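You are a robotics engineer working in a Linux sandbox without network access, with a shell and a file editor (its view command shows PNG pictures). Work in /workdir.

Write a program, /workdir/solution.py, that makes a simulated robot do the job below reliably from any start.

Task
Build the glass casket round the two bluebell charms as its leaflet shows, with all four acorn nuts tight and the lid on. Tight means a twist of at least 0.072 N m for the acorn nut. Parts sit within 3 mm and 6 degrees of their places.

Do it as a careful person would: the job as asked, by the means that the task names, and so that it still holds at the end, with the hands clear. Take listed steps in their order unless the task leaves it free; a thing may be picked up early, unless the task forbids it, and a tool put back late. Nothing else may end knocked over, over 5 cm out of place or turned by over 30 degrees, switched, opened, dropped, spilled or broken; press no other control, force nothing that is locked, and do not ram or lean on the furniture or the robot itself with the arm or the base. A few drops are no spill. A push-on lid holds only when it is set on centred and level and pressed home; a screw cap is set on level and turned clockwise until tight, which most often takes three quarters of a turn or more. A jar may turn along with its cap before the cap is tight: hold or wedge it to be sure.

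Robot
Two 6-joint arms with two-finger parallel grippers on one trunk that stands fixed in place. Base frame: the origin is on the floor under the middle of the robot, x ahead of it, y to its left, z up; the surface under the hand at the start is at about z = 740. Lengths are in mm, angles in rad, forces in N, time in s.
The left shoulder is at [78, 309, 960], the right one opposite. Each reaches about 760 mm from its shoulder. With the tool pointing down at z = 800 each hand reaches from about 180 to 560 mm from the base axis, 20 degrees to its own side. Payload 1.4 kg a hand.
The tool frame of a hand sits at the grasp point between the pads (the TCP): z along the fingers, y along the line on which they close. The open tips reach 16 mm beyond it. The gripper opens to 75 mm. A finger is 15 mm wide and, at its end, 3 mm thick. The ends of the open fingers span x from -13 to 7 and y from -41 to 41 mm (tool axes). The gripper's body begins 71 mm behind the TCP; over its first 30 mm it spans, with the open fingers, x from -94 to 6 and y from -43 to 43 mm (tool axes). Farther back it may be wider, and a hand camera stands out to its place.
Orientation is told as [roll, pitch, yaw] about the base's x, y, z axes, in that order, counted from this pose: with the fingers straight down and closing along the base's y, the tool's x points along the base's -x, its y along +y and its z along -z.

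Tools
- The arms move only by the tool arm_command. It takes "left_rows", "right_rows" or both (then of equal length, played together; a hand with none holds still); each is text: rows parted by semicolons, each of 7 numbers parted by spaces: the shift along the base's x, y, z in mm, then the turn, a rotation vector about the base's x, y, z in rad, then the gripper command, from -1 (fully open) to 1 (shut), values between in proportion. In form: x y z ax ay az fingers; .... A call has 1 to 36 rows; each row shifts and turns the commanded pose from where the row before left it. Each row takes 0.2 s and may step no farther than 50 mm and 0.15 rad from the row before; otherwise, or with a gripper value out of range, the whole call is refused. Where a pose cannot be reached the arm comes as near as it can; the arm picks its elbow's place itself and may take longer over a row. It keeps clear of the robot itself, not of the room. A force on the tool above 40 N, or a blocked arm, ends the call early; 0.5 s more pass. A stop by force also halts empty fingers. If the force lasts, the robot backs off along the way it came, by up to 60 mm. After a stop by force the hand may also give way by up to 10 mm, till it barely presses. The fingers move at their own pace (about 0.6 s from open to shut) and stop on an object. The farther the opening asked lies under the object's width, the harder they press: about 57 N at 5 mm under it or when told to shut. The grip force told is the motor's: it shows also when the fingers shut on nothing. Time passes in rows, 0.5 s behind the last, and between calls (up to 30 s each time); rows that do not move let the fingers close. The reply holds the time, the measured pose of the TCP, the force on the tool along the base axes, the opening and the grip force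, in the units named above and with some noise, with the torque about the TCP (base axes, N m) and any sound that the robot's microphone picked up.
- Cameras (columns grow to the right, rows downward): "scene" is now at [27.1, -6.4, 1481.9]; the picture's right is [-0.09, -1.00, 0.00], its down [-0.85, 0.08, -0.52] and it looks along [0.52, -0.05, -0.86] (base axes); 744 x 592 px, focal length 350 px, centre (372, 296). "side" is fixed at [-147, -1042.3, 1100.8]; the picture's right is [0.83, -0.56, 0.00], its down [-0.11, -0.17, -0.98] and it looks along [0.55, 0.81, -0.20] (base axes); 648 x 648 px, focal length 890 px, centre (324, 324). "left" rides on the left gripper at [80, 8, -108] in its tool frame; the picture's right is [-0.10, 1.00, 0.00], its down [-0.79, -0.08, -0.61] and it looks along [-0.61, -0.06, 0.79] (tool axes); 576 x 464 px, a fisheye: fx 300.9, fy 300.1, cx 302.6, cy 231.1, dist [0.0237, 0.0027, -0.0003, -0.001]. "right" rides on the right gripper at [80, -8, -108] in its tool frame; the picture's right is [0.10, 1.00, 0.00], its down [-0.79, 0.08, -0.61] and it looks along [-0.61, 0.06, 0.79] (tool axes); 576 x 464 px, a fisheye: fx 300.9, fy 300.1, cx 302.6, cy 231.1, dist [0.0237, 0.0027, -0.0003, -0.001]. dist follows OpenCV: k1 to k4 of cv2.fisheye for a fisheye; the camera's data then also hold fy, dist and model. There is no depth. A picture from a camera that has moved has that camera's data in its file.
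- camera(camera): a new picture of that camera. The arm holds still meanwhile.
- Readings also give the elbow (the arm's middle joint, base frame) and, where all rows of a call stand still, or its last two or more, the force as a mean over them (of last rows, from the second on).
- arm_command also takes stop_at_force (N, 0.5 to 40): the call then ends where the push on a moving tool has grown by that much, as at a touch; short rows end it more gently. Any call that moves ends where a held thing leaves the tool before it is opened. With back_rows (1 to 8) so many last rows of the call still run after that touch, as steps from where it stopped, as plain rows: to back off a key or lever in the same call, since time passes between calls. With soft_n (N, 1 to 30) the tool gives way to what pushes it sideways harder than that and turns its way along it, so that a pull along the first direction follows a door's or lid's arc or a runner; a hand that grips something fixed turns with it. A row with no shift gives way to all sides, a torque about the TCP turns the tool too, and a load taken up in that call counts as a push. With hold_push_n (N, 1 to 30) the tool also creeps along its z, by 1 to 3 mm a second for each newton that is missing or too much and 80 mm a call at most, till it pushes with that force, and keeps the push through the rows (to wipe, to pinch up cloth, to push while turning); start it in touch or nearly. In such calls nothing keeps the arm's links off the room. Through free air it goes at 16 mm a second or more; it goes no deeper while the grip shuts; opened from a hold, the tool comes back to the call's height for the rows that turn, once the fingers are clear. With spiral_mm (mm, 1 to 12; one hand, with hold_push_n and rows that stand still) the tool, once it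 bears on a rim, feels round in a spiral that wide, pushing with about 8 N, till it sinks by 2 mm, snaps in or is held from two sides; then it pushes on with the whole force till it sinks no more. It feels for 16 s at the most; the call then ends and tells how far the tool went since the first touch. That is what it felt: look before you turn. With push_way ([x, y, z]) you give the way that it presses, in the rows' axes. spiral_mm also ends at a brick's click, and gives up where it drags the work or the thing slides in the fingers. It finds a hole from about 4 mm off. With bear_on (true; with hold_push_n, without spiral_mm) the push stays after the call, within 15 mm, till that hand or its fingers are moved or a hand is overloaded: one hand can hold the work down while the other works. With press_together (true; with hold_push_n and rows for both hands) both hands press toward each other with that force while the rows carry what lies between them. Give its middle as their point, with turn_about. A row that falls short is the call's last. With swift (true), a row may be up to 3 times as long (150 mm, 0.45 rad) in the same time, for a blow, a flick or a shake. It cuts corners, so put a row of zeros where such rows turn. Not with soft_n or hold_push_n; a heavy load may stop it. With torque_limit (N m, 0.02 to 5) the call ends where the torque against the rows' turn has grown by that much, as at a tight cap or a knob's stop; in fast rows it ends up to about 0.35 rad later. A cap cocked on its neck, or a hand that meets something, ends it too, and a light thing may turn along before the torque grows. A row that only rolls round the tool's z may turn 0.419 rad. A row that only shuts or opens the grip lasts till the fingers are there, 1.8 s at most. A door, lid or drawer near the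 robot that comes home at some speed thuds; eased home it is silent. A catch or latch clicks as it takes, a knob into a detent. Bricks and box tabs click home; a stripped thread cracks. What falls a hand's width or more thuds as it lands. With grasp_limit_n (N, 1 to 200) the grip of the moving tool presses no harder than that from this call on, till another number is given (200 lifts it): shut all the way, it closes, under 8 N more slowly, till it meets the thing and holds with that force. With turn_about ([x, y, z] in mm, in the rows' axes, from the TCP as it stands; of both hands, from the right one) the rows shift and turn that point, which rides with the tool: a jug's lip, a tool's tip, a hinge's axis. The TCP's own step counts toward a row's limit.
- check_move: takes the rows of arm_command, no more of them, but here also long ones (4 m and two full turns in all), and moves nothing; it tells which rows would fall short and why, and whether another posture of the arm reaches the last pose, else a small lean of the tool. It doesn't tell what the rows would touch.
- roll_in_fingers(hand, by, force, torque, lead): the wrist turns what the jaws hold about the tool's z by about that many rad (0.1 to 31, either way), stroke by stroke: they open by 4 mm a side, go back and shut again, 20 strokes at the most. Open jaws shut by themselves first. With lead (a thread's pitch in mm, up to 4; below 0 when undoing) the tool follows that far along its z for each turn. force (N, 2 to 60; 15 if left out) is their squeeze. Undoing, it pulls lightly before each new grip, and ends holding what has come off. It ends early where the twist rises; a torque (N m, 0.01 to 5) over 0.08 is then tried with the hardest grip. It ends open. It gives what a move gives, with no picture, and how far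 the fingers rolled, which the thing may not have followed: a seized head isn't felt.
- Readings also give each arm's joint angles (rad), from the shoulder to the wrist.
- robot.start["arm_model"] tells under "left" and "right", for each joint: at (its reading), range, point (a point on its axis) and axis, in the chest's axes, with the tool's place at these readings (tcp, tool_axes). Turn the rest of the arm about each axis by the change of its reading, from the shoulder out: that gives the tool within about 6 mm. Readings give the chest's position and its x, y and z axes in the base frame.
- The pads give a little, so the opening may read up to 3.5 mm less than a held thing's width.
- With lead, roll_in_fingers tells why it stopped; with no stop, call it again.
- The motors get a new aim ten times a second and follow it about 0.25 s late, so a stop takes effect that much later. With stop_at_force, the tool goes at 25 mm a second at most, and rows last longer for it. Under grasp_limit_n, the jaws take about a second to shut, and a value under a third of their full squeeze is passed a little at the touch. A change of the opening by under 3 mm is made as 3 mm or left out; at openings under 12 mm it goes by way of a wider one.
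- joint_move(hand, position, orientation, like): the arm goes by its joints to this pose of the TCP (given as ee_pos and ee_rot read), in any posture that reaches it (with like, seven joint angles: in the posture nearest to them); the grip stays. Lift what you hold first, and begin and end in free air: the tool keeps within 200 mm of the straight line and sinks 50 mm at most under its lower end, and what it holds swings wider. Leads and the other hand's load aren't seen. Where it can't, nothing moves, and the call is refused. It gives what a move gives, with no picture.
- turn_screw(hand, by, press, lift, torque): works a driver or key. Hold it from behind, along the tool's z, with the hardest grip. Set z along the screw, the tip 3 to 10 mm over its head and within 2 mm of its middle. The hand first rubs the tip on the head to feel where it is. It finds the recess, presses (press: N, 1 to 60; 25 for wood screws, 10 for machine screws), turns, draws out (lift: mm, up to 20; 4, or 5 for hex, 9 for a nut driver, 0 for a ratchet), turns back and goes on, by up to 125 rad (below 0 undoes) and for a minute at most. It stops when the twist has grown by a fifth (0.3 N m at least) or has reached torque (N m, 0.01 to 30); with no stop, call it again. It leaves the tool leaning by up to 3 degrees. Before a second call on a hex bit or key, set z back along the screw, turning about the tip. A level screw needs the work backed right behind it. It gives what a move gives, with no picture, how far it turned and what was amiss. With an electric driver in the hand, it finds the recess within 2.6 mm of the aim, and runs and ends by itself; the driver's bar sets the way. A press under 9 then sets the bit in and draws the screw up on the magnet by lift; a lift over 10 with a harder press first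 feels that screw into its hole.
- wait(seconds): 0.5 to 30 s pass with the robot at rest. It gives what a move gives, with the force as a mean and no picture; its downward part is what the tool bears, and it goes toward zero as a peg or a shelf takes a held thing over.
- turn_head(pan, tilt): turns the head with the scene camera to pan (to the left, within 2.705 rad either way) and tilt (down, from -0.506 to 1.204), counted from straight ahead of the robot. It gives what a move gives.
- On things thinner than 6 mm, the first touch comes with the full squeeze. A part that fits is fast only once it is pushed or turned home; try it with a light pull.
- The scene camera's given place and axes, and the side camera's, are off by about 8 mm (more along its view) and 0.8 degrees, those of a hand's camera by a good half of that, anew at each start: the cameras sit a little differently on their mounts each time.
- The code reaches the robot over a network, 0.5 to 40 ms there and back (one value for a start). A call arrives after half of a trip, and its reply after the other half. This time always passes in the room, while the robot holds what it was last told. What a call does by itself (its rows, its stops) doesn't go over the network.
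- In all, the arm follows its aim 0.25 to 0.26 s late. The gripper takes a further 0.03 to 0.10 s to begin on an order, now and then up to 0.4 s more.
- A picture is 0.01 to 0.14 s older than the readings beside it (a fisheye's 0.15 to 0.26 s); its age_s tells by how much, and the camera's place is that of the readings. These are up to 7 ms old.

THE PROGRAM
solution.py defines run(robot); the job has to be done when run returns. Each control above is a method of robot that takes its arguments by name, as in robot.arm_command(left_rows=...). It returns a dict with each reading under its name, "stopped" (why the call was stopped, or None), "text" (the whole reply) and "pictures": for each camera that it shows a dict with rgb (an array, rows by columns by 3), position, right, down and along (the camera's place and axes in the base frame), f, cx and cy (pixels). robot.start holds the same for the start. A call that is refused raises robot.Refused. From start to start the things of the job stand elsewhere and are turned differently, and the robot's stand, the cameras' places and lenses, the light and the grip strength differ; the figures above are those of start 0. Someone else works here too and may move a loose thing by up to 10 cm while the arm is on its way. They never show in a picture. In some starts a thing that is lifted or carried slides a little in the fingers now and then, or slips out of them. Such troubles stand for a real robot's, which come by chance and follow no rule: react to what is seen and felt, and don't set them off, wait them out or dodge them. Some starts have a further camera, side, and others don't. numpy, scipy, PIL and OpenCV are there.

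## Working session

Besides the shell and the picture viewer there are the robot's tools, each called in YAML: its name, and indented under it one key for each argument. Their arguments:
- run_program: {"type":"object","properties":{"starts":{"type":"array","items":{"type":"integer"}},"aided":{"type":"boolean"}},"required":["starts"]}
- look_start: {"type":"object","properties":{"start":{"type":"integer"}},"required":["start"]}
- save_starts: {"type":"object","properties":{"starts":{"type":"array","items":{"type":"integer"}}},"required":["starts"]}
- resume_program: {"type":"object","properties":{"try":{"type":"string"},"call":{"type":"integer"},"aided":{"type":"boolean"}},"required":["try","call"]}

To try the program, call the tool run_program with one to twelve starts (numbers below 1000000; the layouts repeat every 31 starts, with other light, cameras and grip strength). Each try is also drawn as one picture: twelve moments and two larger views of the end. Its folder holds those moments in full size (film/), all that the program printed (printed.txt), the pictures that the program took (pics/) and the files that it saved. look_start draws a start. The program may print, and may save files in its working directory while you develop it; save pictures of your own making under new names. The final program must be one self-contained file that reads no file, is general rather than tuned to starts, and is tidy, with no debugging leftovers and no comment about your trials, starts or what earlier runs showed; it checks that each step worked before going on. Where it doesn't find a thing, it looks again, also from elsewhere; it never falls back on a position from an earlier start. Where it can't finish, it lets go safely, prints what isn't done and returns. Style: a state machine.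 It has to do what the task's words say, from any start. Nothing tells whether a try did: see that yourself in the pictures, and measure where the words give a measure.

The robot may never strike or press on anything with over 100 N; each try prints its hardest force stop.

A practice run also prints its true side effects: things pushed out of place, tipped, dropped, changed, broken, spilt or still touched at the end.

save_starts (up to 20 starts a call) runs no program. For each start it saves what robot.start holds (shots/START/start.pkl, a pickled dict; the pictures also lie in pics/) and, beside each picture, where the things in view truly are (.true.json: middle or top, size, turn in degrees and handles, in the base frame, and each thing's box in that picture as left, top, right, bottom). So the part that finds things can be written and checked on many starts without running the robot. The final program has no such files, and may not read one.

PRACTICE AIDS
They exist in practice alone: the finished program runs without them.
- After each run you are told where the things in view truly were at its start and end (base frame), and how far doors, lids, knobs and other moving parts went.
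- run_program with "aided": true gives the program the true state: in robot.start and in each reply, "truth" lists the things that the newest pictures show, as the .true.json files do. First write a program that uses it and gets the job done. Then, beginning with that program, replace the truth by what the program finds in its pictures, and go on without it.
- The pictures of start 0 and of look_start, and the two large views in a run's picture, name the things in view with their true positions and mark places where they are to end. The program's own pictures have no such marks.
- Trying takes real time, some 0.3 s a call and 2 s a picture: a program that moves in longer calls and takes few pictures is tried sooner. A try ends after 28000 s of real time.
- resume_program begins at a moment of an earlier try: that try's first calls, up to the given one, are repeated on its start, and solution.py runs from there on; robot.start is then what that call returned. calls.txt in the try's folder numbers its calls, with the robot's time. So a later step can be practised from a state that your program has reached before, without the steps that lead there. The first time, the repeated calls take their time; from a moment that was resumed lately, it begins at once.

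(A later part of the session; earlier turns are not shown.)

```bash
cd /workdir && cat src/g_survey.py && cat src/i_reach.py
```

```text
# ---------------------------------------------------------------- knowing where everything is

LARGE = ("base", "cushion", "rack", "rim", "lid")
PANES = ("long pane", "short pane")
SMALL = {"charm": 2, "nut": 4}
HEAD_VIEWS = ((0, 0.95), (-0.4, 1.05), (0.4, 1.05), (0, 0.7))
LEAST_SCORE = {"charm": 0.27, "nut": 0.8}


class Surveyor(Rig):
    """Finds the large things with the head's camera, and the small ones with those of the hands."""

    def __init__(self, robot):
        super().__init__(robot)
        self.head_error, self.forgotten = np.eye(4), []

    @property
    def base(self):
        return self.scene.one("base")

    def carrier(self, thing):
        return next((other for other in self.scene.things if thing in other.parts), None)

    def nearest_arm(self, place):
        return min(self.arms, key=lambda arm: arm.distance(place))

    def head_view(self, pan, tilt):
        for arm in self.arms:
            if not arm.parked:
                arm.park()
        self.call("turn_head", pan=pan, tilt=tilt)
        view = View(self.robot.camera(camera="scene")["pictures"]["scene"])
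        view.pose = self.head_error @ view.pose
        return view

    def take_stock(self):
        for angles in HEAD_VIEWS:
            found = lay_out(self.head_view(*angles))
            missing = [kind for kind in LARGE if not found.all(kind)]
            if not missing:
                self.scene.things, self.scene.outline = found.things, found.outline
                return
        raise Trouble("not found: " + ", ".join(missing))

    def calibrate_arms(self):
        """Calibrates both arms, and brings what only the head has seen into line with what they saw."""
        large = self.scene.all(*LARGE)
        surveyed = {thing: thing.pose for thing in self.scene.things}
        outline = np.c_[self.scene.outline, np.zeros(len(self.scene.outline))]
        for arm in self.arms:
            calibrate(self, arm, [self.base] + sorted(set(large) - {self.base}, key=lambda thing: arm.distance(thing.place))[:2])
            seen = [thing for thing in large if thing.anchor is not None]
            if len(seen) < 2:
                raise Trouble("the %s hand's camera does not find the parts" % arm.name)
            change = rigid_match(np.array([surveyed[thing][:3, 3] for thing in seen]), np.array([thing.place for thing in seen]))
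            for thing in self.scene.things:
                if thing.anchor is None and thing.kind not in ("slab", "guard") and self.carrier(thing) is None:
                    thing.put(change @ surveyed[thing])
            self.scene.outline = apply(change, outline)[:, :2].astype(np.float32)
        self.head_error, self.calibrated = change @ self.head_error, True
        self.scene.one("rim board").put(shift(z=TABLE - self.scene.one("rim").place[2]) @ self.scene.one("rim").pose)

    def review(self, angles=HEAD_VIEWS[0], radius=150):
        """Finds anew, with the head's camera, the large things that have been moved. Gives the rest of the picture."""
        view, held, shown = self.head_view(*angles), [arm.held for arm in self.arms], []
        for thing in self.scene.all(*LARGE):
            if thing in held or self.carrier(thing) is not None:
                continue
            others = [other for other in self.scene.things if other not in (thing, *thing.parts)
                      and other.kind not in (*SMALL, "rim board")]
            chart, paint = chart_of(self.scene, view, others, 0), paint_of(thing)
            here, fit = chart.locate(paint, thing.pose, 12, 0.08), chart.locate(paint, thing.pose, radius, np.pi / 2)
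            say('   review', thing.kind, here.score, fit.score, dif(thing.pose, fit.pose))
            if fit.score > max(here.score + 0.12, 0.4):
                thing.put(fit.pose)
                thing.anchor = None
                if thing.kind == "rim" and norm((thing.place - self.scene.one("rim board").place)[:2]) > 40:
                    thing.put(chart.locate(paint, shift(z=TABLE - thing.place[2]) @ thing.pose, 20, 0.1).pose)
            elif here.score > 0.4:
                shown += [apply(here.pose @ inv(thing.pose), body) for body in thing.bodies()]
        return view.without(*shown, margin=1)

    def overviews(self, arm):
        """Poses from which a hand's camera looks down on the table."""
        poses = [hand_pose(shoulder(arm.side) + rz(azimuth) @ (r, 0, z), azimuth + turn, tilt)
                 for azimuth in np.arange(-40, 81, 15) * DEG * -arm.side for r in (240, 330, 420, 510) for z in (-40, 60)
                 for turn in (0, 1.3, -1.3) for tilt in (0, 0.3)]
        return [T for T in poses if arm.spare(T) > SPARE and T[0, 3] > 200 and arm.room(T) > 30]

    def is_new(self, kind, place, but=None, share=1.0):
        return all(norm((thing.middle - place)[:2]) > share * (14, 26, 30)[(thing.kind, kind).count("charm")]
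                   for thing in self.scene.all(*SMALL) if thing is not but)

    def is_frame(self, place):
        """Whether brass that is seen at a place belongs to the lid, the rim or a pane."""
        return any(thing.distance(place[None])[0] < 1.5 for thing in self.scene.all("lid", "rim", *PANES))

    def strangers(self, view, but=None, close=True, everywhere=False):
        """Nuts and charms in a picture that are not known yet, as (kind, place); and the view that was searched."""
        low = self.scene.all(*SMALL, "nut board")
        chart = chart_of(self.scene, view, [thing for thing in self.scene.things if thing not in low], 3 if close else 1, everywhere)
        for board in self.scene.all("nut board") if close else ():
            fit = refine([chart.view.showing(40 * chart.tints["table"])], board.shape, board.pose, (3, 3, 0.01, 1e-4, 1e-4, 0.01), 4)
            board.pose = fit.pose if fit.score > 0.3 else board.pose
        found = []
        for _, kind, place in chart.small_things(close):
            if everywhere:
                for _ in range(2):
                    place = view.on_level(view.pixel(place), levels_at(self.scene, place, 0)[-1] + 9)
            room = self.scene.free_around(place[None], low + self.scene.all(*PLATES, *PANES) * everywhere)[0]
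            if abs(place[1]) < 560 and room > 1 and self.is_new(kind, place, but):
                found.append((kind, place))
        return found, chart.view

    def missing(self):
        return [kind for kind, count in SMALL.items() for _ in range(count - len(self.scene.all(kind)))]

    def search_table(self, centre, dropped=False):
        """Looks over the table, first near that place, until all charms and nuts are known."""
        found, blanks = self.strangers(self.review(), close=False)[0], []
        spots = GRID[self.scene.free_around(GRID, self.scene.all(*SMALL, *PLATES, *PANES)) > 4]
        weight = 1 / (1 + (norm(spots - centre[:2], axis=1) / 150) ** 2)
        poses = [(arm, T) for arm in self.arms if arm.held is None for T in self.overviews(arm)]

        def overlooked(view, margin):
            return np.all([overlooks(view, spots + margin * corner) for corner in CORNERS], axis=0)

        def gain(arm, T):
            arm.open_view.pose = T @ arm.mount
            return weight[overlooked(arm.open_view, 8)].sum() * (0.6 if arm.parked else 1)

        for k in range(16):
            say('overview', k, [(k, p[:2].round()) for k, p in found])
            for kind, place in found:
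                fresh = self.is_new(kind, place) and sum(norm(place - blank) < 20 for blank in blanks) < 2
                if self.missing() and fresh and not self.take_in(kind, place):
                    blanks.append(place)
            if not self.missing():
                return
            if k == 6:
                found = self.strangers(self.review(HEAD_VIEWS[1]), close=False)[0]
                continue
            arm, T = poses.pop(np.argmax([gain(*entry) for entry in poses]))
            arm.grip = -1.0
            arm.travel(T)
            found, view = self.strangers(arm.look(), everywhere=dropped or k > 3)
            weight[overlooked(arm.open_view, 8)] *= 0.3
            weight[overlooked(view, 14)] *= 0.1
        raise Trouble("not found: a " + " and a ".join(self.missing()))

    def take_in(self, kind, place):
        """Studies what may be a charm or nut, and keeps it if it is one."""
        thing = self.scene.add(kind, flat(*place[:2], levels_at(self.scene, place, 0.1)[-1], 0))
        try:
            self.study(thing, SMALL)
        except Lost:
            self.scene.things.remove(thing)
            return False
        for other in self.forgotten:
            if other.kind == thing.kind and norm(other.middle - thing.middle) < 15:
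                thing.failures = other.failures
        kin = [other for other in self.scene.all(thing.kind) if other is not thing]
        if len(kin) == SMALL[thing.kind]:
            # One too many: one of the others has been moved since it was seen.
            loose = [other for other in kin if self.carrier(other) is None]
            self.scene.things.remove(min(loose or [thing], key=lambda other: norm(other.place - thing.place)))
        return True

    def study(self, thing, kinds=()):
        """Looks at a charm or nut from two sides, to tell how it lies and which of the kinds it is."""
        views, free, upright = [], [arm for arm in self.arms if arm.held is None], stands(thing) and not kinds
        for turn in (0.7, -0.9):
            _, T, arm = min(((*arm.overlook(thing.middle, turn), arm) for arm in free),
                            key=lambda way: way[0] + 0.1 * way[2].distance(thing.middle) + 1000 * bool(views and way[2] is not views[0].arm))
            if T is None:
                raise Lost(thing, "cannot be looked at")
            arm.grip = -1.0
            arm.travel(T)
            views.append(arm.look())
            place, spread = thing.middle, 8
            if len(views) == 1 or not thing.studied:
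                near = [other for _, other in self.strangers(views[-1], thing)[0] if norm(other - place) < 45]
                place, spread = min(near, key=lambda other: norm(other - thing.middle), default=place), 18
            thing.studied, hope = False, 0
            for kind in kinds or [thing.kind]:
                fit = fit_nut(self.scene, views, place, spread, upright) if kind == "nut" else fit_charm(self.scene, views, place, spread)
                say('   study', arm.name[0], kind, fit.score, fit.pose is not None and show(fit.pose), place[:2].round())
                merit = fit.score / LEAST_SCORE[kind] / (1 if kinds else 0.85)
                hope = max(hope, merit)
                if merit > 1 and self.is_new(kind, fit.pose[:3, 3], thing, 0.6) and not self.is_frame(Thing(kind, fit.pose).middle):
                    thing.become(kind, fit.pose)
                    thing.studied, thing.views = True, views
                    break
            if hope < 0.5:
                break
        if not thing.studied:
            raise Lost(thing)

    def look_at(self, place, turn, distance=110):
        """A picture of a place by the nearer of the free hands."""
        arm = min(self.arms, key=lambda arm: (arm.held is not None, arm.distance(place)))
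        arm.grip = -1.0
        arm.travel(arm.viewpoint(place, turn, distance=distance))
        return arm.look()

    def find_again(self, thing):
        """Seeks a large part that has been moved or has fallen."""
        fallen = []
        for angles, turn in zip(HEAD_VIEWS, (0.3, -0.9, 1.0)):
            self.review(angles, 250)
            view = self.look_at(thing.place + 15 * UP, turn, 130)
            apart = view if thing is self.base else view.without(*self.base.bodies())
            if sight(self, apart, thing, 25) or sight(self, apart, thing, within=110, turn=np.pi / 2):
                return
            fallen.append(fit_fallen(self.scene, view, thing, thing.place))
            say('   fallen', thing.kind, fallen[-1].score, fallen[-1].pose is not None and show(fallen[-1].pose))
            if best(fallen).score > 0.5 - 0.08 * len(fallen):
                thing.put(best(fallen).pose)
                return
        raise Lost(thing, "is not found")


# ---------------------------------------------------------------- things beyond reach

def hook_pose(place, direction, bar, aside, pitch, margin):
    """Pose of the rim round a place, with one bar on the table `margin` beyond it and the rest pitched up."""
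    inner, half = (31, 51) if bar % 2 else (51, 31)
    edge = flat(*place[:2], TABLE + 0.5, direction) @ shift(margin + 13, aside * (half - margin))
    return edge @ pose(ry(pitch)) @ shift(-inner - 13) @ pose(rz(-bar * np.pi / 2))


class Gatherer(Worker):
    """Brings into reach what lies too far: small things with the rim as a rake, panes by sliding their rack."""

    rack_home = None

    def free(self, thing):
        """Makes a thing that cannot be picked up as it lies easier to get at."""
        loose = [other for other in self.scene.all("cushion", "lid", *SMALL) if other is not thing and self.carrier(other) is None]
        for other in sorted(loose, key=lambda other: norm(other.place - thing.place))[:3]:
            if pick_cost(self, other) < np.inf and pick_cost(self, thing, [other]) < pick_cost(self, thing) - 5:
                return self.put_aside(other)
        thing.studied = False
        if thing.kind not in SMALL or self.carrier(self.scene.one("rim")) is not None:
            raise Trouble("the %s cannot be reached" % thing.kind)
        self.rake(thing)

    def free_run(self, arm, thing, direction):
        """The places through which a small thing can be drawn in that direction."""
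        radius = 18 if thing.kind == "charm" else 10
        ignore = self.scene.all(*SMALL) + self.scene.all("nut board") * bool(thing.corners()[:, 2].max() > TABLE + 17)
        run = thing.middle + np.outer(np.arange(0, 161, 8), rz(direction)[:, 0])
        room = self.scene.free_around(run, ignore)
        stop = (room < min(radius + 4, room[0] - 1)) | (np.array([arm.distance(p) for p in run]) < 570)
        return run[:np.r_[stop, True].argmax()]

    def rake_path(self, arm, grip, thing, start, run):
        """The rim's poses while it draws a thing along the run, as far as rim and hand stay clear."""
        skin, small, path, lift = Thing("rim", None).skin(), self.scene.all("rim", *SMALL), [], 0
        highest = 10 if thing.corners()[:, 2].max() > TABLE + 17 else 1.5
        for place in run:
            T = shift(*(place - run[0])) @ start
            while self.scene.clearance(apply(shift(z=lift) @ T, skin), small, table=False) < 1 and lift <= highest:
                lift += 1
            T = shift(z=lift) @ T
            hand = placed(arm.side, T @ grip.pose, hand_points(13))
            if lift > highest or self.scene.clearance(hand, small, table=False) < 1.5 or arm.spare(T @ grip.pose) < 8:
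                break
            path.append(T)
        return path

    def plan_rake(self, thing):
        """The best way to drop the rim over a thing and draw it nearer: a plan, and the rim's path."""
        rim, arm, radius = self.scene.one("rim"), self.nearest_arm(thing.middle), 17 if thing.kind == "charm" else 9
        outward, skin, starts = arm.azimuth(thing.middle), rim.skin(), []
        for grip in rake_grips():
            T = rim.pose @ grip.pose
            cost = reach_cost(arm, T) + room_cost(arm, T, grip.opening, rim, self.scene.all("rim board"))
            bars = [bar for bar in range(4) if rz(bar * np.pi / 2)[:, 0] @ grip.pose[:3, 3] < 0 and cost < np.inf]
            for bar, turn, aside, pitch, margin in itertools.product(
                    bars, np.arange(-48, 49, 8) * DEG, (-1, 0, 1), np.arange(0, 19, 3) * DEG, (3.5, 6, 10)):
                start = hook_pose(thing.middle, outward + turn, bar, aside, pitch, radius + margin)
                total = cost + reach_cost(arm, start @ grip.pose) * 1.5 + 25 / margin + 10 * pitch
                if total < np.inf and apply(start @ grip.pose, BULK_POINTS)[:, 2].min() > TABLE + 7:
                    starts.append((total, grip, start, outward + turn, margin))
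        runs = {k: self.free_run(arm, thing, outward + np.pi + k * 8 * DEG) for k in range(-7, 8)}
        chosen, route, least = None, None, np.inf
        for cost, grip, start, direction, margin in sorted(starts, key=lambda entry: entry[0]):
            if cost >= least:
                break
            landing = apply(start, skin)
            room = min(self.scene.clearance(landing, [rim, thing], table=False),
                       self.scene.clearance(landing, self.scene.all("rim", "nut board", "rim board", *SMALL), table=False) - 4)
            if room < 1:
                continue
            cost += max(4 - room, 0) + 4 * (thing.distance(landing).min() < 1)
            for k, run in runs.items():
                askew = abs(outward + k * 8 * DEG - direction)
                if askew > 25 * DEG or len(run) < 4 or cost + 8 * askew + max(arm.distance(run[-1]) - 610, 0) / 3 >= least:
                    continue
                path = self.rake_path(arm, grip, thing, start, run)
                end = run[max(len(path) - 2, 0)]
                total = cost + 8 * askew + max(arm.distance(end) - 610, 0) / 3
                if len(path) > 3 and total < least:
                    chosen, route, least = Plan(arm, grip, start, total), (path, end), total
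        return chosen, route

    def rake(self, thing):
        rim = self.scene.one("rim")
        chosen, route = self.plan_rake(thing)
        if chosen is None:
            raise Trouble("the %s cannot be raked" % thing.kind)
        path, end = route
        arm = self.fetch(rim, chosen)
        arm.travel(above(arm, path[0] @ inv(arm.hold), 30))
        self.check_hold(arm, arm.look(), 2)
        goals = [T @ inv(arm.hold) for T in path]
        if arm.spare(goals[0]) < 4:
            goals = [T @ chosen.grip.pose for T in path]
        arm.settle(shift(z=15) @ goals[0], (1.5, 1.5, 3), 1.0 * DEG, 5)
        say('   rake over', dif(goals[0], arm.pose), arm.spare(goals[0]))
        press_down(arm, goals[0], 0, beyond=3)
        say('   rake down', dif(goals[0], arm.pose)); arm.send([], hold=1); arm.look()
        for goal in goals[1:]:
            if arm.glide(shift(z=-1.5) @ goal, hold=0):
                break
        say('   rake end', dif(goals[-1], arm.pose)); arm.send([], hold=1); arm.look()
        arm.nudge(4 * unit(path[0][:3, 3] - path[-1][:3, 3]), hold=0)
        arm.rise(35)
        thing.put(shift(*(end - thing.middle)) @ thing.pose)
        for other in self.scene.all(*SMALL):
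            other.studied &= norm(other.place - thing.place) > 150
        self.set_down(arm, arm.origin)
        self.study(thing)

    def rack_cost(self, rack, T):
        """What speaks against sliding the rack to a pose."""
        step, footprint = between(rack.pose, T), np.array(frame(65, 95, 0, 16))
        way = [moved(rack.pose, step * u) for u in np.linspace(0, 1, 7)[1:]]
        points = np.vstack([apply(A, footprint) for A in way]) + 4 * UP
        now = self.scene.clearance(apply(rack.pose, footprint) + 4 * UP, [rack, *rack.parts], table=False)
        room = self.scene.clearance(points, [rack, *rack.parts], table=False)
        if room < min(4, now - 1) or self.scene.inside([T[:3, 3]])[0] < 55:
            return np.inf
        return max(15 - room, 0) / 3 + max(-self.scene.inside(apply(T, footprint)).min(), 0) / 8

    def plan_rack(self):
        """A plan that slides the rack to where the panes that are left can be picked up."""
        rack, targets, least = self.scene.one("rack"), [], np.inf
        pane = max(rack.parts, key=lambda pane: self.nearest_arm(pane.place).distance(pane.place))
        steps = itertools.product(range(-180, 21, 10), range(-150, 151, 15), [0], [0], [0], np.arange(-48, 49, 12) * DEG)
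        for cost, step in sorted(((norm(step[:2]) / 12 + 8 * abs(step[5]), step) for step in steps)):
            T = moved(rack.pose, np.array(step))
            there = T @ rack.parts[pane]
            arm = self.nearest_arm(there[:3, 3])
            if cost < least + 3 and arm.distance(there[:3, 3]) < 625:
                cost += min(grip.cost + 2 * reach_cost(arm, there @ grip.pose) for grip in grips(pane))
                cost += self.rack_cost(rack, T) if cost < least + 3 else np.inf
                if cost < np.inf:
                    targets.append((T, cost))
                    least = min(least, cost)
        chosen = plan(self, rack, targets, rail_grips())
        if chosen is None:
            inward = self.nearest_arm(rack.place).azimuth(rack.place) + np.pi
            targets = [shift(*45 * rz(inward + a)[:, 0]) @ rack.pose for a in (0, 0.3, -0.3, 0.6, -0.6)]
            chosen = plan(self, rack, [(T, self.rack_cost(rack, T) + k) for k, T in enumerate(targets)],
                          [grip for lean in (8, -8) for grip in rail_grips(lean * DEG)])
        return chosen

    def plan_rack_home(self):
        rack = self.scene.one("rack")
        step = between(self.rack_home, rack.pose)
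        targets = [moved(self.rack_home, step * (*[min(left / norm(step[:3]), 1)] * 3, 0, 0, 0)) for left in (0, 12, 24, 34)]
        return plan(self, rack, [(T, 2 * k + min(self.rack_cost(rack, T), 50)) for k, T in enumerate(targets)], rail_grips())

    def slide_rack(self, chosen):
        rack = self.scene.one("rack")
        if chosen is None:
            raise Trouble("no way to slide the rack")
        arm = self.take_hold(rack, chosen)
        self.rack_home = rack.pose if self.rack_home is None else self.rack_home
        start, goal = arm.pose, chosen.target @ inv(arm.hold)
        step = between(start, goal)
        count = int(max(norm(step[:3]) / 15, abs(step[5]) / 0.1)) + 1
        for u in np.r_[np.arange(1, count + 1) / count, 1]:
            if arm.glide(moved(start, step * u), pace=5, hold=0) or norm(arm.aim[:3, 3] - arm.reading[:3, 3]) > 18:
                break
        say('   slid', dif(goal, arm.pose), arm.force)
        release(arm, chosen.grip.opening, 65)
        rack.put(flat(*rack.place[:2], TABLE, heading(rack.pose)))
        self.look_again(arm, rack)
```

```bash
cd /workdir && cat src/f_sight.py && cat dev/dbg.py dev/main.py && cat dry.py && sed -n 1,181p src/a_geometry.py | grep -n "^def \|^[A-Z_]* *=" 
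```

```text
# ---------------------------------------------------------------- finding the large parts again

def in_sight(view, thing, share=0.55, within=300):
    eye = apply(inv(thing.pose), view.pose[:3, 3])
    return norm(eye) < within and len(edge_pixels(view, thing.shape, thing.pose)[0]) > share * len(thing.shape.edges(eye)[0])


RESTING = (20, 20, 0.2, 0.002, 0.002, 0.15)
LEVEL, NEARLY_LEVEL = (20, 20, 0.5, 0.004, 0.004, 0.15), (20, 20, 3, 0.02, 0.02, 0.15)
PLATES = ("base", "cushion", "rack", "rim board", "nut board")


def facing(view, T):
    """How squarely the camera sees a flat part: 0 for edge-on."""
    return abs(T[:3, 2] @ unit(T[:3, 3] - view.pose[:3, 3]))


def rest_level(T):
    return TABLE + RIM_REST * (T[2, 3] > TABLE + 8)


def rests(kind, T):
    """Whether a large part at that pose stands level on the table, or the rim on its board."""
    return slant(T) < 3 * DEG and abs(T[2, 3] - (rest_level(T) if kind == "rim" else TABLE)) < 6


def chart_of(scene, view, but=(), margin=3, plates=False):
    """The chart of a picture, with the things in `but` left out, or all of them but their flat tops."""
    bodies = [body for thing in but if thing.kind not in ("wall", "guard") for body in thing.bodies(plates and thing.kind in PLATES)]
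    return Chart(view.without(*bodies, margin=margin), GRID[scene.free_around(GRID) > 15])


def past_load(view):
    """The view without what the hand holds."""
    return view if view.arm.held is None else view.without(*view.arm.held.bodies())


def fit_standing(view, shape, T, span):
    """Fits a shape that stands about level, within `span` pixels of pose T."""
    guesses = [moved(T, np.r_[0, 0, 0, 0, 0, turn]) for turn in np.arange(-3, 4) * 0.03]
    free = search(view, shape, T, span)
    starts = [T] + slide(view, shape, guesses, span, True)[:4] + ([] if free.pose is None else [levelled(free.pose)])
    fits = sorted((refine([view], shape, start, LEVEL, 4, T) for start in starts), key=lambda fit: -fit.score)
    return best(refine([view], shape, fit.pose, NEARLY_LEVEL, 3) for fit in fits[:3]), free


def sight(rig, view, thing, span=12, least=0.3, within=0, turn=0.25):
    """Fits a part that stands level on the table or its board, and learns from it. Tells whether it was found.

    With `within`, the part is first sought by its colours that far around.
    """
    shape, guess, clear = thing.shape, thing.pose, past_load(view)
    if within:
        rough = chart_of(rig.scene, clear).locate(paint_of(thing), guess, within, turn)
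        say('   rough', thing.kind, rough.score, dif(guess, rough.pose))
        if rough.score < 0.25:
            return False
        guess = rough.pose
    fit = fit_standing(clear, shape, guess, span)[0] if rig.calibrated else search(clear, shape, guess, span)
    say('   fit', thing.kind, fit.score, fit.count, fit.pose is not None and dif(guess, fit.pose))
    if fit.score < least or slant(fit.pose) > 12 * DEG or rig.calibrated and not rests(thing.kind, fit.pose):
        return False
    thing.anchor = rig.learn(view, fit, rest_level(guess), thing.anchor)
    for other in rig.scene.things:
        if other.anchor is not None:
            other.put(flat(*rig.anchors[other.anchor]))
    clear.pose = view.pose
    thing.put(levelled(refine([clear], shape, fit.pose, RESTING, 3, thing.pose).pose))
    return True


def register(view, thing, span=8):
    """Takes the camera's pose from a large part in the picture, however that stands."""
    standing, free = fit_standing(past_load(view), thing.shape, thing.pose, span)
    fit = free if free.score > standing.score + 0.02 else standing
    if fit.score < 0.25:
        raise Lost(thing)
    view.pose = thing.pose @ inv(fit.pose) @ view.pose


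def fit_fallen(scene, view, thing, place):
    """A large part near that place, level or leaning on other things."""
    chart, tilts = chart_of(scene, view), np.arange(-60, 61, 12) * DEG
    rough = [chart.locate(paint_of(thing), flat(*place[:2], TABLE + z, 0), 110, np.pi / 2) for z in range(0, 61, 12)]
    starts = [fit.pose @ shift(z=6) @ pose(rz(turn) @ rot((a, b, 0))) @ shift(z=-6) for fit in sorted(rough, key=lambda fit: -fit.score)[:3]
              for a, b, turn in itertools.product(tilts, tilts, (-0.12, 0, 0.12))]
    fits = [refine([view], thing.shape, T) for T in slide(view, thing.shape, starts, 22)[:25]]
    base = scene.one("base")
    return best(fit for fit in fits if fit.pose[2, 3] > TABLE - 6 and fit.count > 50
                and (thing is base or base.distance(apply(fit.pose, thing.skin())).min() > -4))


CALIBRATION_VIEWS = ((0, 0.3, 0, 130), (-0.9, 0.1, 0.2, 110), (-1.8, 0, -0.2, 90), (-0.7, 0.7, 0, 80), (0, -0.4, 0.1, 80),
                     (0.6, 0.6, -0.1, 90), (1.8, 0.1, 0.2, 90), (1.0, -0.3, -0.2, 80), (0, 0, 0, 70))


def calibrate(rig, arm, things):
    """Looks at known parts from many sides, to learn the arm's errors and its camera's seat."""
    things = sorted(things, key=lambda thing: arm.distance(thing.place))
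    views = []
    for k, (turn, tilt, lean, distance) in enumerate(CALIBRATION_VIEWS):
        target = things[0] if tilt < 0 else things[k % len(things)]
        arm.travel(arm.viewpoint(target.place + (0, 0, 15), turn, tilt, lean, distance + 40 * (k < 2)))
        views.append(arm.look())
        if k == 1:
            arm.find_mount(views)
        for view in views if k == 1 else views[-1:] if k > 1 else ():
            for thing in things:
                view.pose = arm.true(view.q, view.slack) @ arm.mount
                if in_sight(view, thing):
                    sight(rig, view, thing, 15, within=70 * (k < 3 or thing.anchor is None))
    arm.find_mount(views)
import pickle, time, traceback, io, base64, zlib
np.set_printoptions(precision=2, suppress=True, linewidth=170)
LOG=[]
CALLS=[0]
def say(*a): print('[%d]'%CALLS[0],*[np.round(x,2) if isinstance(x,(float,np.floating)) else x for x in a])
def show(T): return '(%.1f %.1f %.1f yaw %.1f slant %.1f)'%(*T[:3,3],heading(T)/DEG,slant(T)/DEG)
def dif(A,B):
    e=between(A,B);return '(%.2f %.2f %.2f | %.2f %.2f %.2f)'%(*e[:3],*e[3:]/DEG)
class Spy:
    def __init__(s,r): s.r=r; s.start=r.start; s.Refused=r.Refused; s.last_truth=None; s.see(r.start)
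    def see(s,rep):
        if rep.get('truth'): s.last_truth=rep['truth']
    def __getattr__(s,n):
        def f(**k):
            CALLS[0]+=1
            rep=getattr(s.r,n)(**k); s.see(rep)
            if rep.get('stopped'): say('STOP',n,rep['stopped'])
            if 'sound' in rep.get('text','') or 'hear' in rep.get('text',''): say('SOUND',[l for l in rep['text'].split('\n') if 'sound' in l or 'hear' in l])
            return rep
        return f
_look=Arm.look
def look(self,*a,**k):
    v=_look(self,*a,**k); v.index=CALLS[0]
    LOG.append(dict(index=v.index,arm=self.name,q=v.q,slack=v.slack,gap=v.gap,pose=v.pose,tool=self.pose,mount=self.mount,errors=self.errors.copy(),lens={k:x for k,x in v.picture.items()},
        things=[(t.kind,t.pose.copy()) for t in self.scene.things],hold=self.hold,truth=self.rig.robot.last_truth))
    LOG[-1]['lens']['rgb']=cv2.imencode('.png',v.rgb)[1]
    return v
Arm.look=look
def dump(): pickle.dump(LOG,open('log.pkl','wb'))
class _P(pickle.Pickler):
    def persistent_id(s,o):
        if isinstance(o,type) and globals().get(o.__name__) is o: return o.__name__
        if isinstance(o,Spy): return '!robot'
        if isinstance(o,View): return ('!view',{k:v for k,v in o.picture.items() if k!='rgb'},cv2.imencode('.png',o.hidden)[1].tobytes())
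def checkpoint(name,obj):
    f=io.BytesIO();_P(f).dump((CALLS[0],obj));open('ck_%s.pkl'%name,'wb').write(f.getvalue());say('CHECKPOINT',name)
def blank(lens,h):
    h=cv2.imdecode(np.frombuffer(h,np.uint8),0);v=View({**lens,'rgb':np.zeros(h.shape+(3,),np.uint8)});v.hidden=h;return v
def restore(robot,data=None):
    class U(pickle.Unpickler):
        def persistent_load(s,i): return robot if i=='!robot' else None if i=='!none' else blank(*i[1:]) if type(i) is tuple else globals()[i]
    CALLS[0],obj=U(io.BytesIO(data or zlib.decompress(base64.b64decode(RESUME[min(RESUME,key=lambda t:abs(t-robot.start['time']))])))).load()
    w=obj[0];old=w.__dict__.pop('seated',[])
    for t in w.scene.things: t.__dict__.setdefault('seated',t in old);t.__dict__.setdefault('failures',[])
    if not w.scene.all('guard'): w.scene.add('guard',np.eye(4))
    w.__dict__.setdefault('forgotten',[])
    upgrade_arms(w)
    return obj
def upgrade_arms(w):
    if len(w.left.errors)==25: return
    for a in w.arms:
        a.errors=np.r_[a.errors,np.zeros(6)];a.middle=np.array([400.,300*a.side,950]);_,points,axes=chain(a.side,inverse(a.side,hand_pose(a.middle,0))[0]);a.trim=np.cross(axes,points-a.middle).T
    if w.sightings:
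        old=np.array(w.anchors)[:,:3].copy()
        for _ in range(3): w._solve()
        T=rigid_match(old,np.array(w.anchors)[:,:3])
        for t in w.scene.things+[w.site]*bool(w.site):
            if t.kind not in('slab','guard'): t.pose=T@t.pose
        w.head_error=T@w.head_error;w.scene.outline=apply(T,np.c_[w.scene.outline,0*w.scene.outline[:,0]])[:,:2].astype(np.float32)
def truth_of(robot,name): return [t for t in robot.last_truth if t['name']==name]
def truth_survey(rig):
    robot=rig.robot;sc=rig.scene
    for a in rig.arms: a.swing([hand_pose((230,470*a.side,970),.7*a.side)]);a.parked=True
    rig.call('turn_head',pan=0,tilt=.95);robot.camera(camera='scene')
    for n,k,z in(('casket base','base',740),('casket rim','rim',757),('casket lid','lid',740),('velvet cushion','cushion',740),('casket rim','rim board',740),('acorn board','nut board',740)):
        for t in truth_of(robot,n): sc.add(k,flat(*t['centre'][:2],z,(t['yaw']+90*(k=='nut board'))*DEG))
    ps=sorted(truth_of(robot,'long pane')+truth_of(robot,'short pane'),key=lambda t:t['centre'][0])
    c=np.mean([t['centre'] for t in ps],0);R=sc.add('rack',flat(*c[:2],740,ps[0]['yaw']*DEG))
    for k,t in enumerate(ps): R.parts[sc.add(t['name'],R.pose@shift(0,(k-1.5)*48,8))]=shift(0,(k-1.5)*48,8)
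    for t in truth_of(robot,'bluebell charm'):
        T=flat(*t['centre'][:2],t['centre'][2]-6,t['yaw']*DEG+np.pi/2);sc.add('charm',T)
    for t in truth_of(robot,'acorn nut'):
        sc.add('nut',shift(*t['centre'])@pose(rz(t['yaw']*DEG)@rx(t['tilt']*DEG))@shift(z=-9))
def guarded(f):
    def run(robot):
        t0=time.time()
        try: f(Spy(robot))
        except Exception: print(traceback.format_exc()[-600:])
        finally: dump();say('real time',time.time()-t0)
    return run
MOVES=[]
_send=Arm.send
def send(self,aims,hold=2,**o):
    q0=self.q;r=_send(self,aims,hold,**o)
    MOVES.append(dict(call=CALLS[0],arm=self.name,known=self.aim_known,q0=q0,q=self.q,qa=inverse(self.side,self.aim)[0],n=len(aims),hold=hold,force=self.force,pose=self.pose,gap=self.gap,opt=o));return r
Arm.send=send
_dump=dump
def dump(): _dump();pickle.dump(MOVES,open('moves.pkl','wb'))
_sight=sight
def sight(rig,view,thing,*a,**k):
    old=thing.pose;an=thing.anchor;r=_sight(rig,view,thing,*a,**k)
    if not QUIET or not r: say('sight',view.arm.name,thing.kind,r,dif(old,thing.pose),an,thing.anchor)
    return r
QUIET=False
_say=say
DETAIL=[]
def say(*a):
    line='[%d] '%CALLS[0]+' '.join(str(np.round(x,2) if isinstance(x,(float,np.floating)) else x) for x in a)
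    DETAIL.append(line)
    if not QUIET: print(line)
def tell(*a): say(*a);QUIET and print(DETAIL[-1])
_dump2=dump
def dump(): _dump2();open('detail.txt','w').write('\n'.join(DETAIL)+'\n')
def sight(rig,view,thing,*a,**k):
    old=thing.pose;an=thing.anchor;r=_sight(rig,view,thing,*a,**k);say('sight',view.arm.name,thing.kind,r,dif(old,thing.pose),an,thing.anchor);return r
STOP_AT=globals().get('STOP_AT');START_AT=globals().get('START_AT')
_print=print
def print(*a):
    if a and not str(a[0]).startswith('['): tell(*a)
    else: _print(*a)
@guarded
def run(robot):
    if robot.start['time']>0: w,state=restore(robot);state=START_AT or state;w.setbacks=0
    else: w,state=Builder(robot),'survey';pickle.dump(robot.last_truth,open('truth0.pkl','wb'))
    t0=time.time()
    while state is not None and state!=STOP_AT:
        say('STATE',state,round(time.time()-t0),getattr(w,'reply',{}).get('time'))
        state=w.step(state)
        checkpoint('%04d_%s'%(CALLS[0],state),(w,state))
        if w.setbacks>MAXSET: break
    tell('END',state,'setbacks',w.setbacks,'tight',len(w.tight),'seated',sum(t.seated for t in w.scene.things))
from layouts import *
import lib,builtins
OUT=[]
def note(*a): OUT.append(' '.join(str(x) for x in a))
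class Dry(Builder):
    def study(s,t,kinds=()): t.studied=True
    def take_hold(s,t,p):
        a=p.arm;a.held,a.hold,a.plan,a.origin=t,inv(p.grip.pose),p,t.pose
        note('%s:%s t%d c%d'%(t.kind.replace(' pane','P'),a.name[0],p.grip.tilt/DEG,p.cost));return a
    def fetch(s,t,p):
        a=s.take_hold(t,p);c=s.carrier(t)
        if c: del c.parts[t]
        return a
    def set_down(s,a,T):
        t=a.held;a.held=None
        if t.kind=='nut' and slant(T)<.5: T=flat(*T[:2,3],TABLE,0);note('up')
        t.put(T);t.studied=False;note('>(%d %d)'%tuple(T[:2,3]))
    def look_again(s,a,t): pass
    def line_up(s,*a): pass
    def insert(s,*a): pass
    def leave(s,a,seat,*x):
        t=a.held;a.held=None;s.base.parts[t]=seat;s.base.put(s.base.pose);t.seated=True;note('|')
    def start_nut(s,a,stud):
        t=a.held;a.held=None;s.base.parts[t]=flat(*stud,NUT_SEAT,0);s.base.put(s.base.pose);note('n%d|'%len(s.stroke_range(a,stud)))
    def run_down(s,*a): pass
    def tighten(s,n,stud): n.tried=[];s.plan_tightening(n,stud)
    def fit_lid(s):
        l=s.scene.one('lid');s.fetch(l,s.plan_for(l,LID_SEATS));return None
    def slide_rack(s,p):
        if p is None: raise Trouble('no rack plan')
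        r=s.scene.one('rack');s.rack_home=r.pose if s.rack_home is None else s.rack_home;note('RACK c%d'%p.cost,np.round(between(r.pose,p.target)[[0,1,5]]*(1,1,57)));r.put(p.target)
    def rake(s,t):
        p,r=s.plan_rake(t)
        if p is None: raise Trouble('no rake')
        note('RAKE',t.kind,'c%d'%p.cost);m=shift(*(r[1]-t.middle))@t.pose
        if t.kind=='charm': m=flat(*m[:2,3],TABLE,heading(m))
        t.put(m)
def say(*a):
    if a[0]=='site': note('site',a[1][:22],round(a[2]))
    if a[0]=='   steady': note('S'+a[1],a[-1])
lib.say=say
def dry(n,stop=None):
    OUT.clear();t0=time.time();st='place_base'
    if type(n) is str:
        w,st=load(n);w.__class__=Dry;w.robot=None
    else:
        w=layout(n,Dry)
        for k,c in SMALL.items():
            while len(w.scene.all(k))<c:
                t=w.scene.add(k,lying((0,0),0,740) if k=='nut' else np.eye(4));sp=[p[:2,3] for p,_ in w.spots(t,60,[w.right]) if p[1,3]<-150][0];t.put(shift(*sp)@(t.pose if k=='nut' else shift(z=740)))
    k=0
    try:
        while st and st!=stop and k<70: st=getattr(w,st)();k+=1
        if k>=70: note('LOOP',st)
    except Trouble as e: note('TROUBLE',st,e)
    return w,'%s [%ds] '%(n,time.time()-t0)+' '.join(OUT)
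if __name__=='__main__':
    from multiprocessing import Pool
    def f(n): return dry(int(n) if n.isdigit() else n,os.environ.get('STOP'))[1]
    for r in Pool(2).imap(f,sys.argv[1:]): print(r,flush=True)
13:TABLE = 740.0
14:DEG = np.pi / 180
15:DOWN = np.diag([-1.0, 1.0, -1.0])
16:UP = np.array([0.0, 0.0, 1.0])
34:def rot(v):
38:def log(R):
42:def rx(a):
47:def ry(a):
52:def rz(a):
57:def pose(R=None, p=(0, 0, 0)):
65:def inv(T):
69:def apply(T, P):
73:def shift(x=0.0, y=0.0, z=0.0):
77:def flat(x, y, z, yaw):
81:def twist(v):
85:def between(A, B):
90:def moved(T, step):
94:def heading(T):
98:def slant(T):
102:def wrap(a, period=2 * np.pi):
106:def unit(v):
110:def levelled(T):
114:def rigid_match(before, after):
121:def hand_pose(p, yaw, tilt=0.0, lean=0.0):
128:JOINT_LOW = np.array([-2.583, -1.535, 0.035, -1.535, 0.035, -2.059])
129:JOINT_HIGH = np.array([3.019, 2.059, 3.054, 1.535, 3.106, 2.059])
131:WRIST_TO_TCP = np.array([-44.0, 0, -166.3])
132:LINK_MASS = np.array([0, 1.3, 1.0, 0.45, 0.35, 0.6])
135:def shoulder(side):
139:def chain(side, q):
155:def forward(side, q):
159:def inverse(side, T):
175:def gravity_torques(side, q):
```

```bash
cd /workdir && sed -n 100,181p src/a_geometry.py && grep -l "panes.pkl" *.py; ls -t *.py | head -20; grep -n "def \|^class " src/b_vision.py
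```

```text
def wrap(a, period=2 * np.pi):
    return (a + period / 2) % period - period / 2


def unit(v):
    return np.asarray(v, float) / (norm(v) + 1e-12)


def levelled(T):
    return flat(*T[:3, 3], heading(T))


def rigid_match(before, after):
    """The shift and turn on the table that best brings points to their new places."""
    a, b = ((points - points.mean(0)) @ (1, 1j, 0) for points in (before, after))
    turn = np.angle((b * a.conj()).sum())
    return flat(*(after.mean(0) - rz(turn) @ before.mean(0))[:2], 0, turn)


def hand_pose(p, yaw, tilt=0.0, lean=0.0):
    """Tool pose; tilt swings the fingers away from the camera, lean to the side."""
    return pose(rz(yaw) @ ry(-tilt) @ rx(lean) @ DOWN, p)


# ---------------------------------------------------------------- arm kinematics

JOINT_LOW = np.array([-2.583, -1.535, 0.035, -1.535, 0.035, -2.059])
JOINT_HIGH = np.array([3.019, 2.059, 3.054, 1.535, 3.106, 2.059])
UPPER_ARM, FOREARM, WRIST = 264.0, np.array([245.0, 0, 60]), 74.0
WRIST_TO_TCP = np.array([-44.0, 0, -166.3])
LINK_MASS = np.array([0, 1.3, 1.0, 0.45, 0.35, 0.6])


def shoulder(side):
    return np.array([60.0, 300.0 * side, 960.0])


def chain(side, q):
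    """The tool pose, and a point on and the direction of each joint's axis."""
    points, axes = np.zeros((6, 3)), np.zeros((6, 3))
    R, points[0], axes[0] = rz(-side * q[0]), shoulder(side), -side * UP
    points[1], axes[1:4] = points[0] + 20 * R[:, 0], R[:, 1]
    R = R @ ry(q[1])
    points[2] = points[1] + UPPER_ARM * R[:, 2]
    R = R @ ry(q[2] - np.pi / 2)
    points[3] = points[2] + R @ FOREARM
    R = R @ ry(q[3] - np.pi / 2)
    points[4:], axes[4] = points[3] - WRIST * R[:, 2], side * R[:, 0]
    R = R @ rx(side * (q[4] - np.pi / 2)) @ rz(side * q[5])
    axes[5] = side * R[:, 2]
    return pose(R @ DOWN, points[5] + R @ WRIST_TO_TCP), points, axes


def forward(side, q):
    return chain(side, q)[0]


def inverse(side, T):
    """Joint angles for a tool pose, and the reach that the arm has to spare there."""
    w = apply(T, WRIST_TO_TCP) - shoulder(side)
    azimuth = np.arctan2(w[1], w[0])
    M = rz(-azimuth) @ T[:3, :3] @ DOWN
    pitch, roll = np.arctan2(M[0, 2], M[2, 2]), np.arcsin(np.clip(-M[1, 2], -1, 1))
    N = (ry(pitch) @ rx(roll)).T @ M
    x, z = np.hypot(w[0], w[1]) - 20 + WRIST * np.sin(pitch), w[2] + WRIST * np.cos(pitch)
    a, b, d = UPPER_ARM, norm(FOREARM), np.hypot(x, z)
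    bend = np.arccos(np.clip((d * d - a * a - b * b) / (2 * a * b), -1, 1))
    lift = np.arctan2(x, z) - np.arctan2(b * np.sin(bend), a + b * np.cos(bend))
    elbow = bend + np.arctan2(FOREARM[2], FOREARM[0])
    return np.array([-side * azimuth, lift, elbow, pitch - lift - elbow + np.pi,
                     side * roll + np.pi / 2, side * np.arctan2(N[1, 0], N[0, 0])]), a + b - d


def gravity_torques(side, q):
    T, points, axes = chain(side, q)
    centres = (points + np.vstack([points[1:], apply(T, (-35, 0, -90))])) / 2
    centres[5] = apply(T, (-35, 0, -90))
    mass = np.cumsum(LINK_MASS[::-1])[::-1, None]
    moment = np.cumsum((centres * LINK_MASS[:, None])[::-1], 0)[::-1] - mass * points
    return 9.8e-3 * (moment[:, 0] * axes[:, 1] - moment[:, 1] * axes[:, 0])
t.py
solution.py
t3.py
t2.py
ev.py
lib.py
e1.py
t4.py
t8.py
t7.py
e4.py
dry.py
e3.py
e2.py
layouts.py
t6.py
lint.py
ed.py
build.py
t5.py
5:class View:
8:    def __init__(self, picture):
21:    def _stretch(self, angle):
25:    def project(self, P):
35:    def pixel(self, P):
38:    def ray(self, uv):
47:    def on_level(self, uv, z):
51:    def sample(self, uv, image=None):
57:    def shows(self, uv):
62:    def hide(self, P, margin=3):
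75:    def brass(self, gain=200):
79:    def showing(self, grey):
84:    def lit(self, place, radius=35.0):
94:    def without(self, *bodies, margin=3):
105:def box_corners(low, high):
109:class Shape:
112:    def __init__(self):
116:    def _add(self, points, tangents):
120:    def line(self, a, b, count, trim=1.0):
126:    def loop(self, corners, z, counts, trim=1.0):
130:    def rectangle(self, x, y, z, counts):
133:    def circle(self, centre, radius, count, half_arc=np.pi):
138:    def rod(self, a, b, radius, count):
141:    def box(self, a, b):
144:    def join(self, other, T, edges=True):
153:    def edges(self, eye):
175:def turned(profile):
180:class Convex(Shape):
183:    def __init__(self, skin):
187:    def edges(self, eye):
202:def edge_pixels(view, shape, T):
214:def nearest_edges(view, uv, along, normal, span, sigma):
229:class Fit:
232:    def __init__(self, T, score=0.0, count=0, information=None):
236:def best(fits):
243:def refine(views, shape, T, spread=FREE, span=8, prior=None, axes=np.eye(3)):
272:def edge_maps(view):
284:def slide(view, shape, guesses, span, level=False):
305:def search(view, shape, T, span, turns=(-0.08, -0.04, 0, 0.04, 0.08), scales=(0.95, 1, 1.05), **options):
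```

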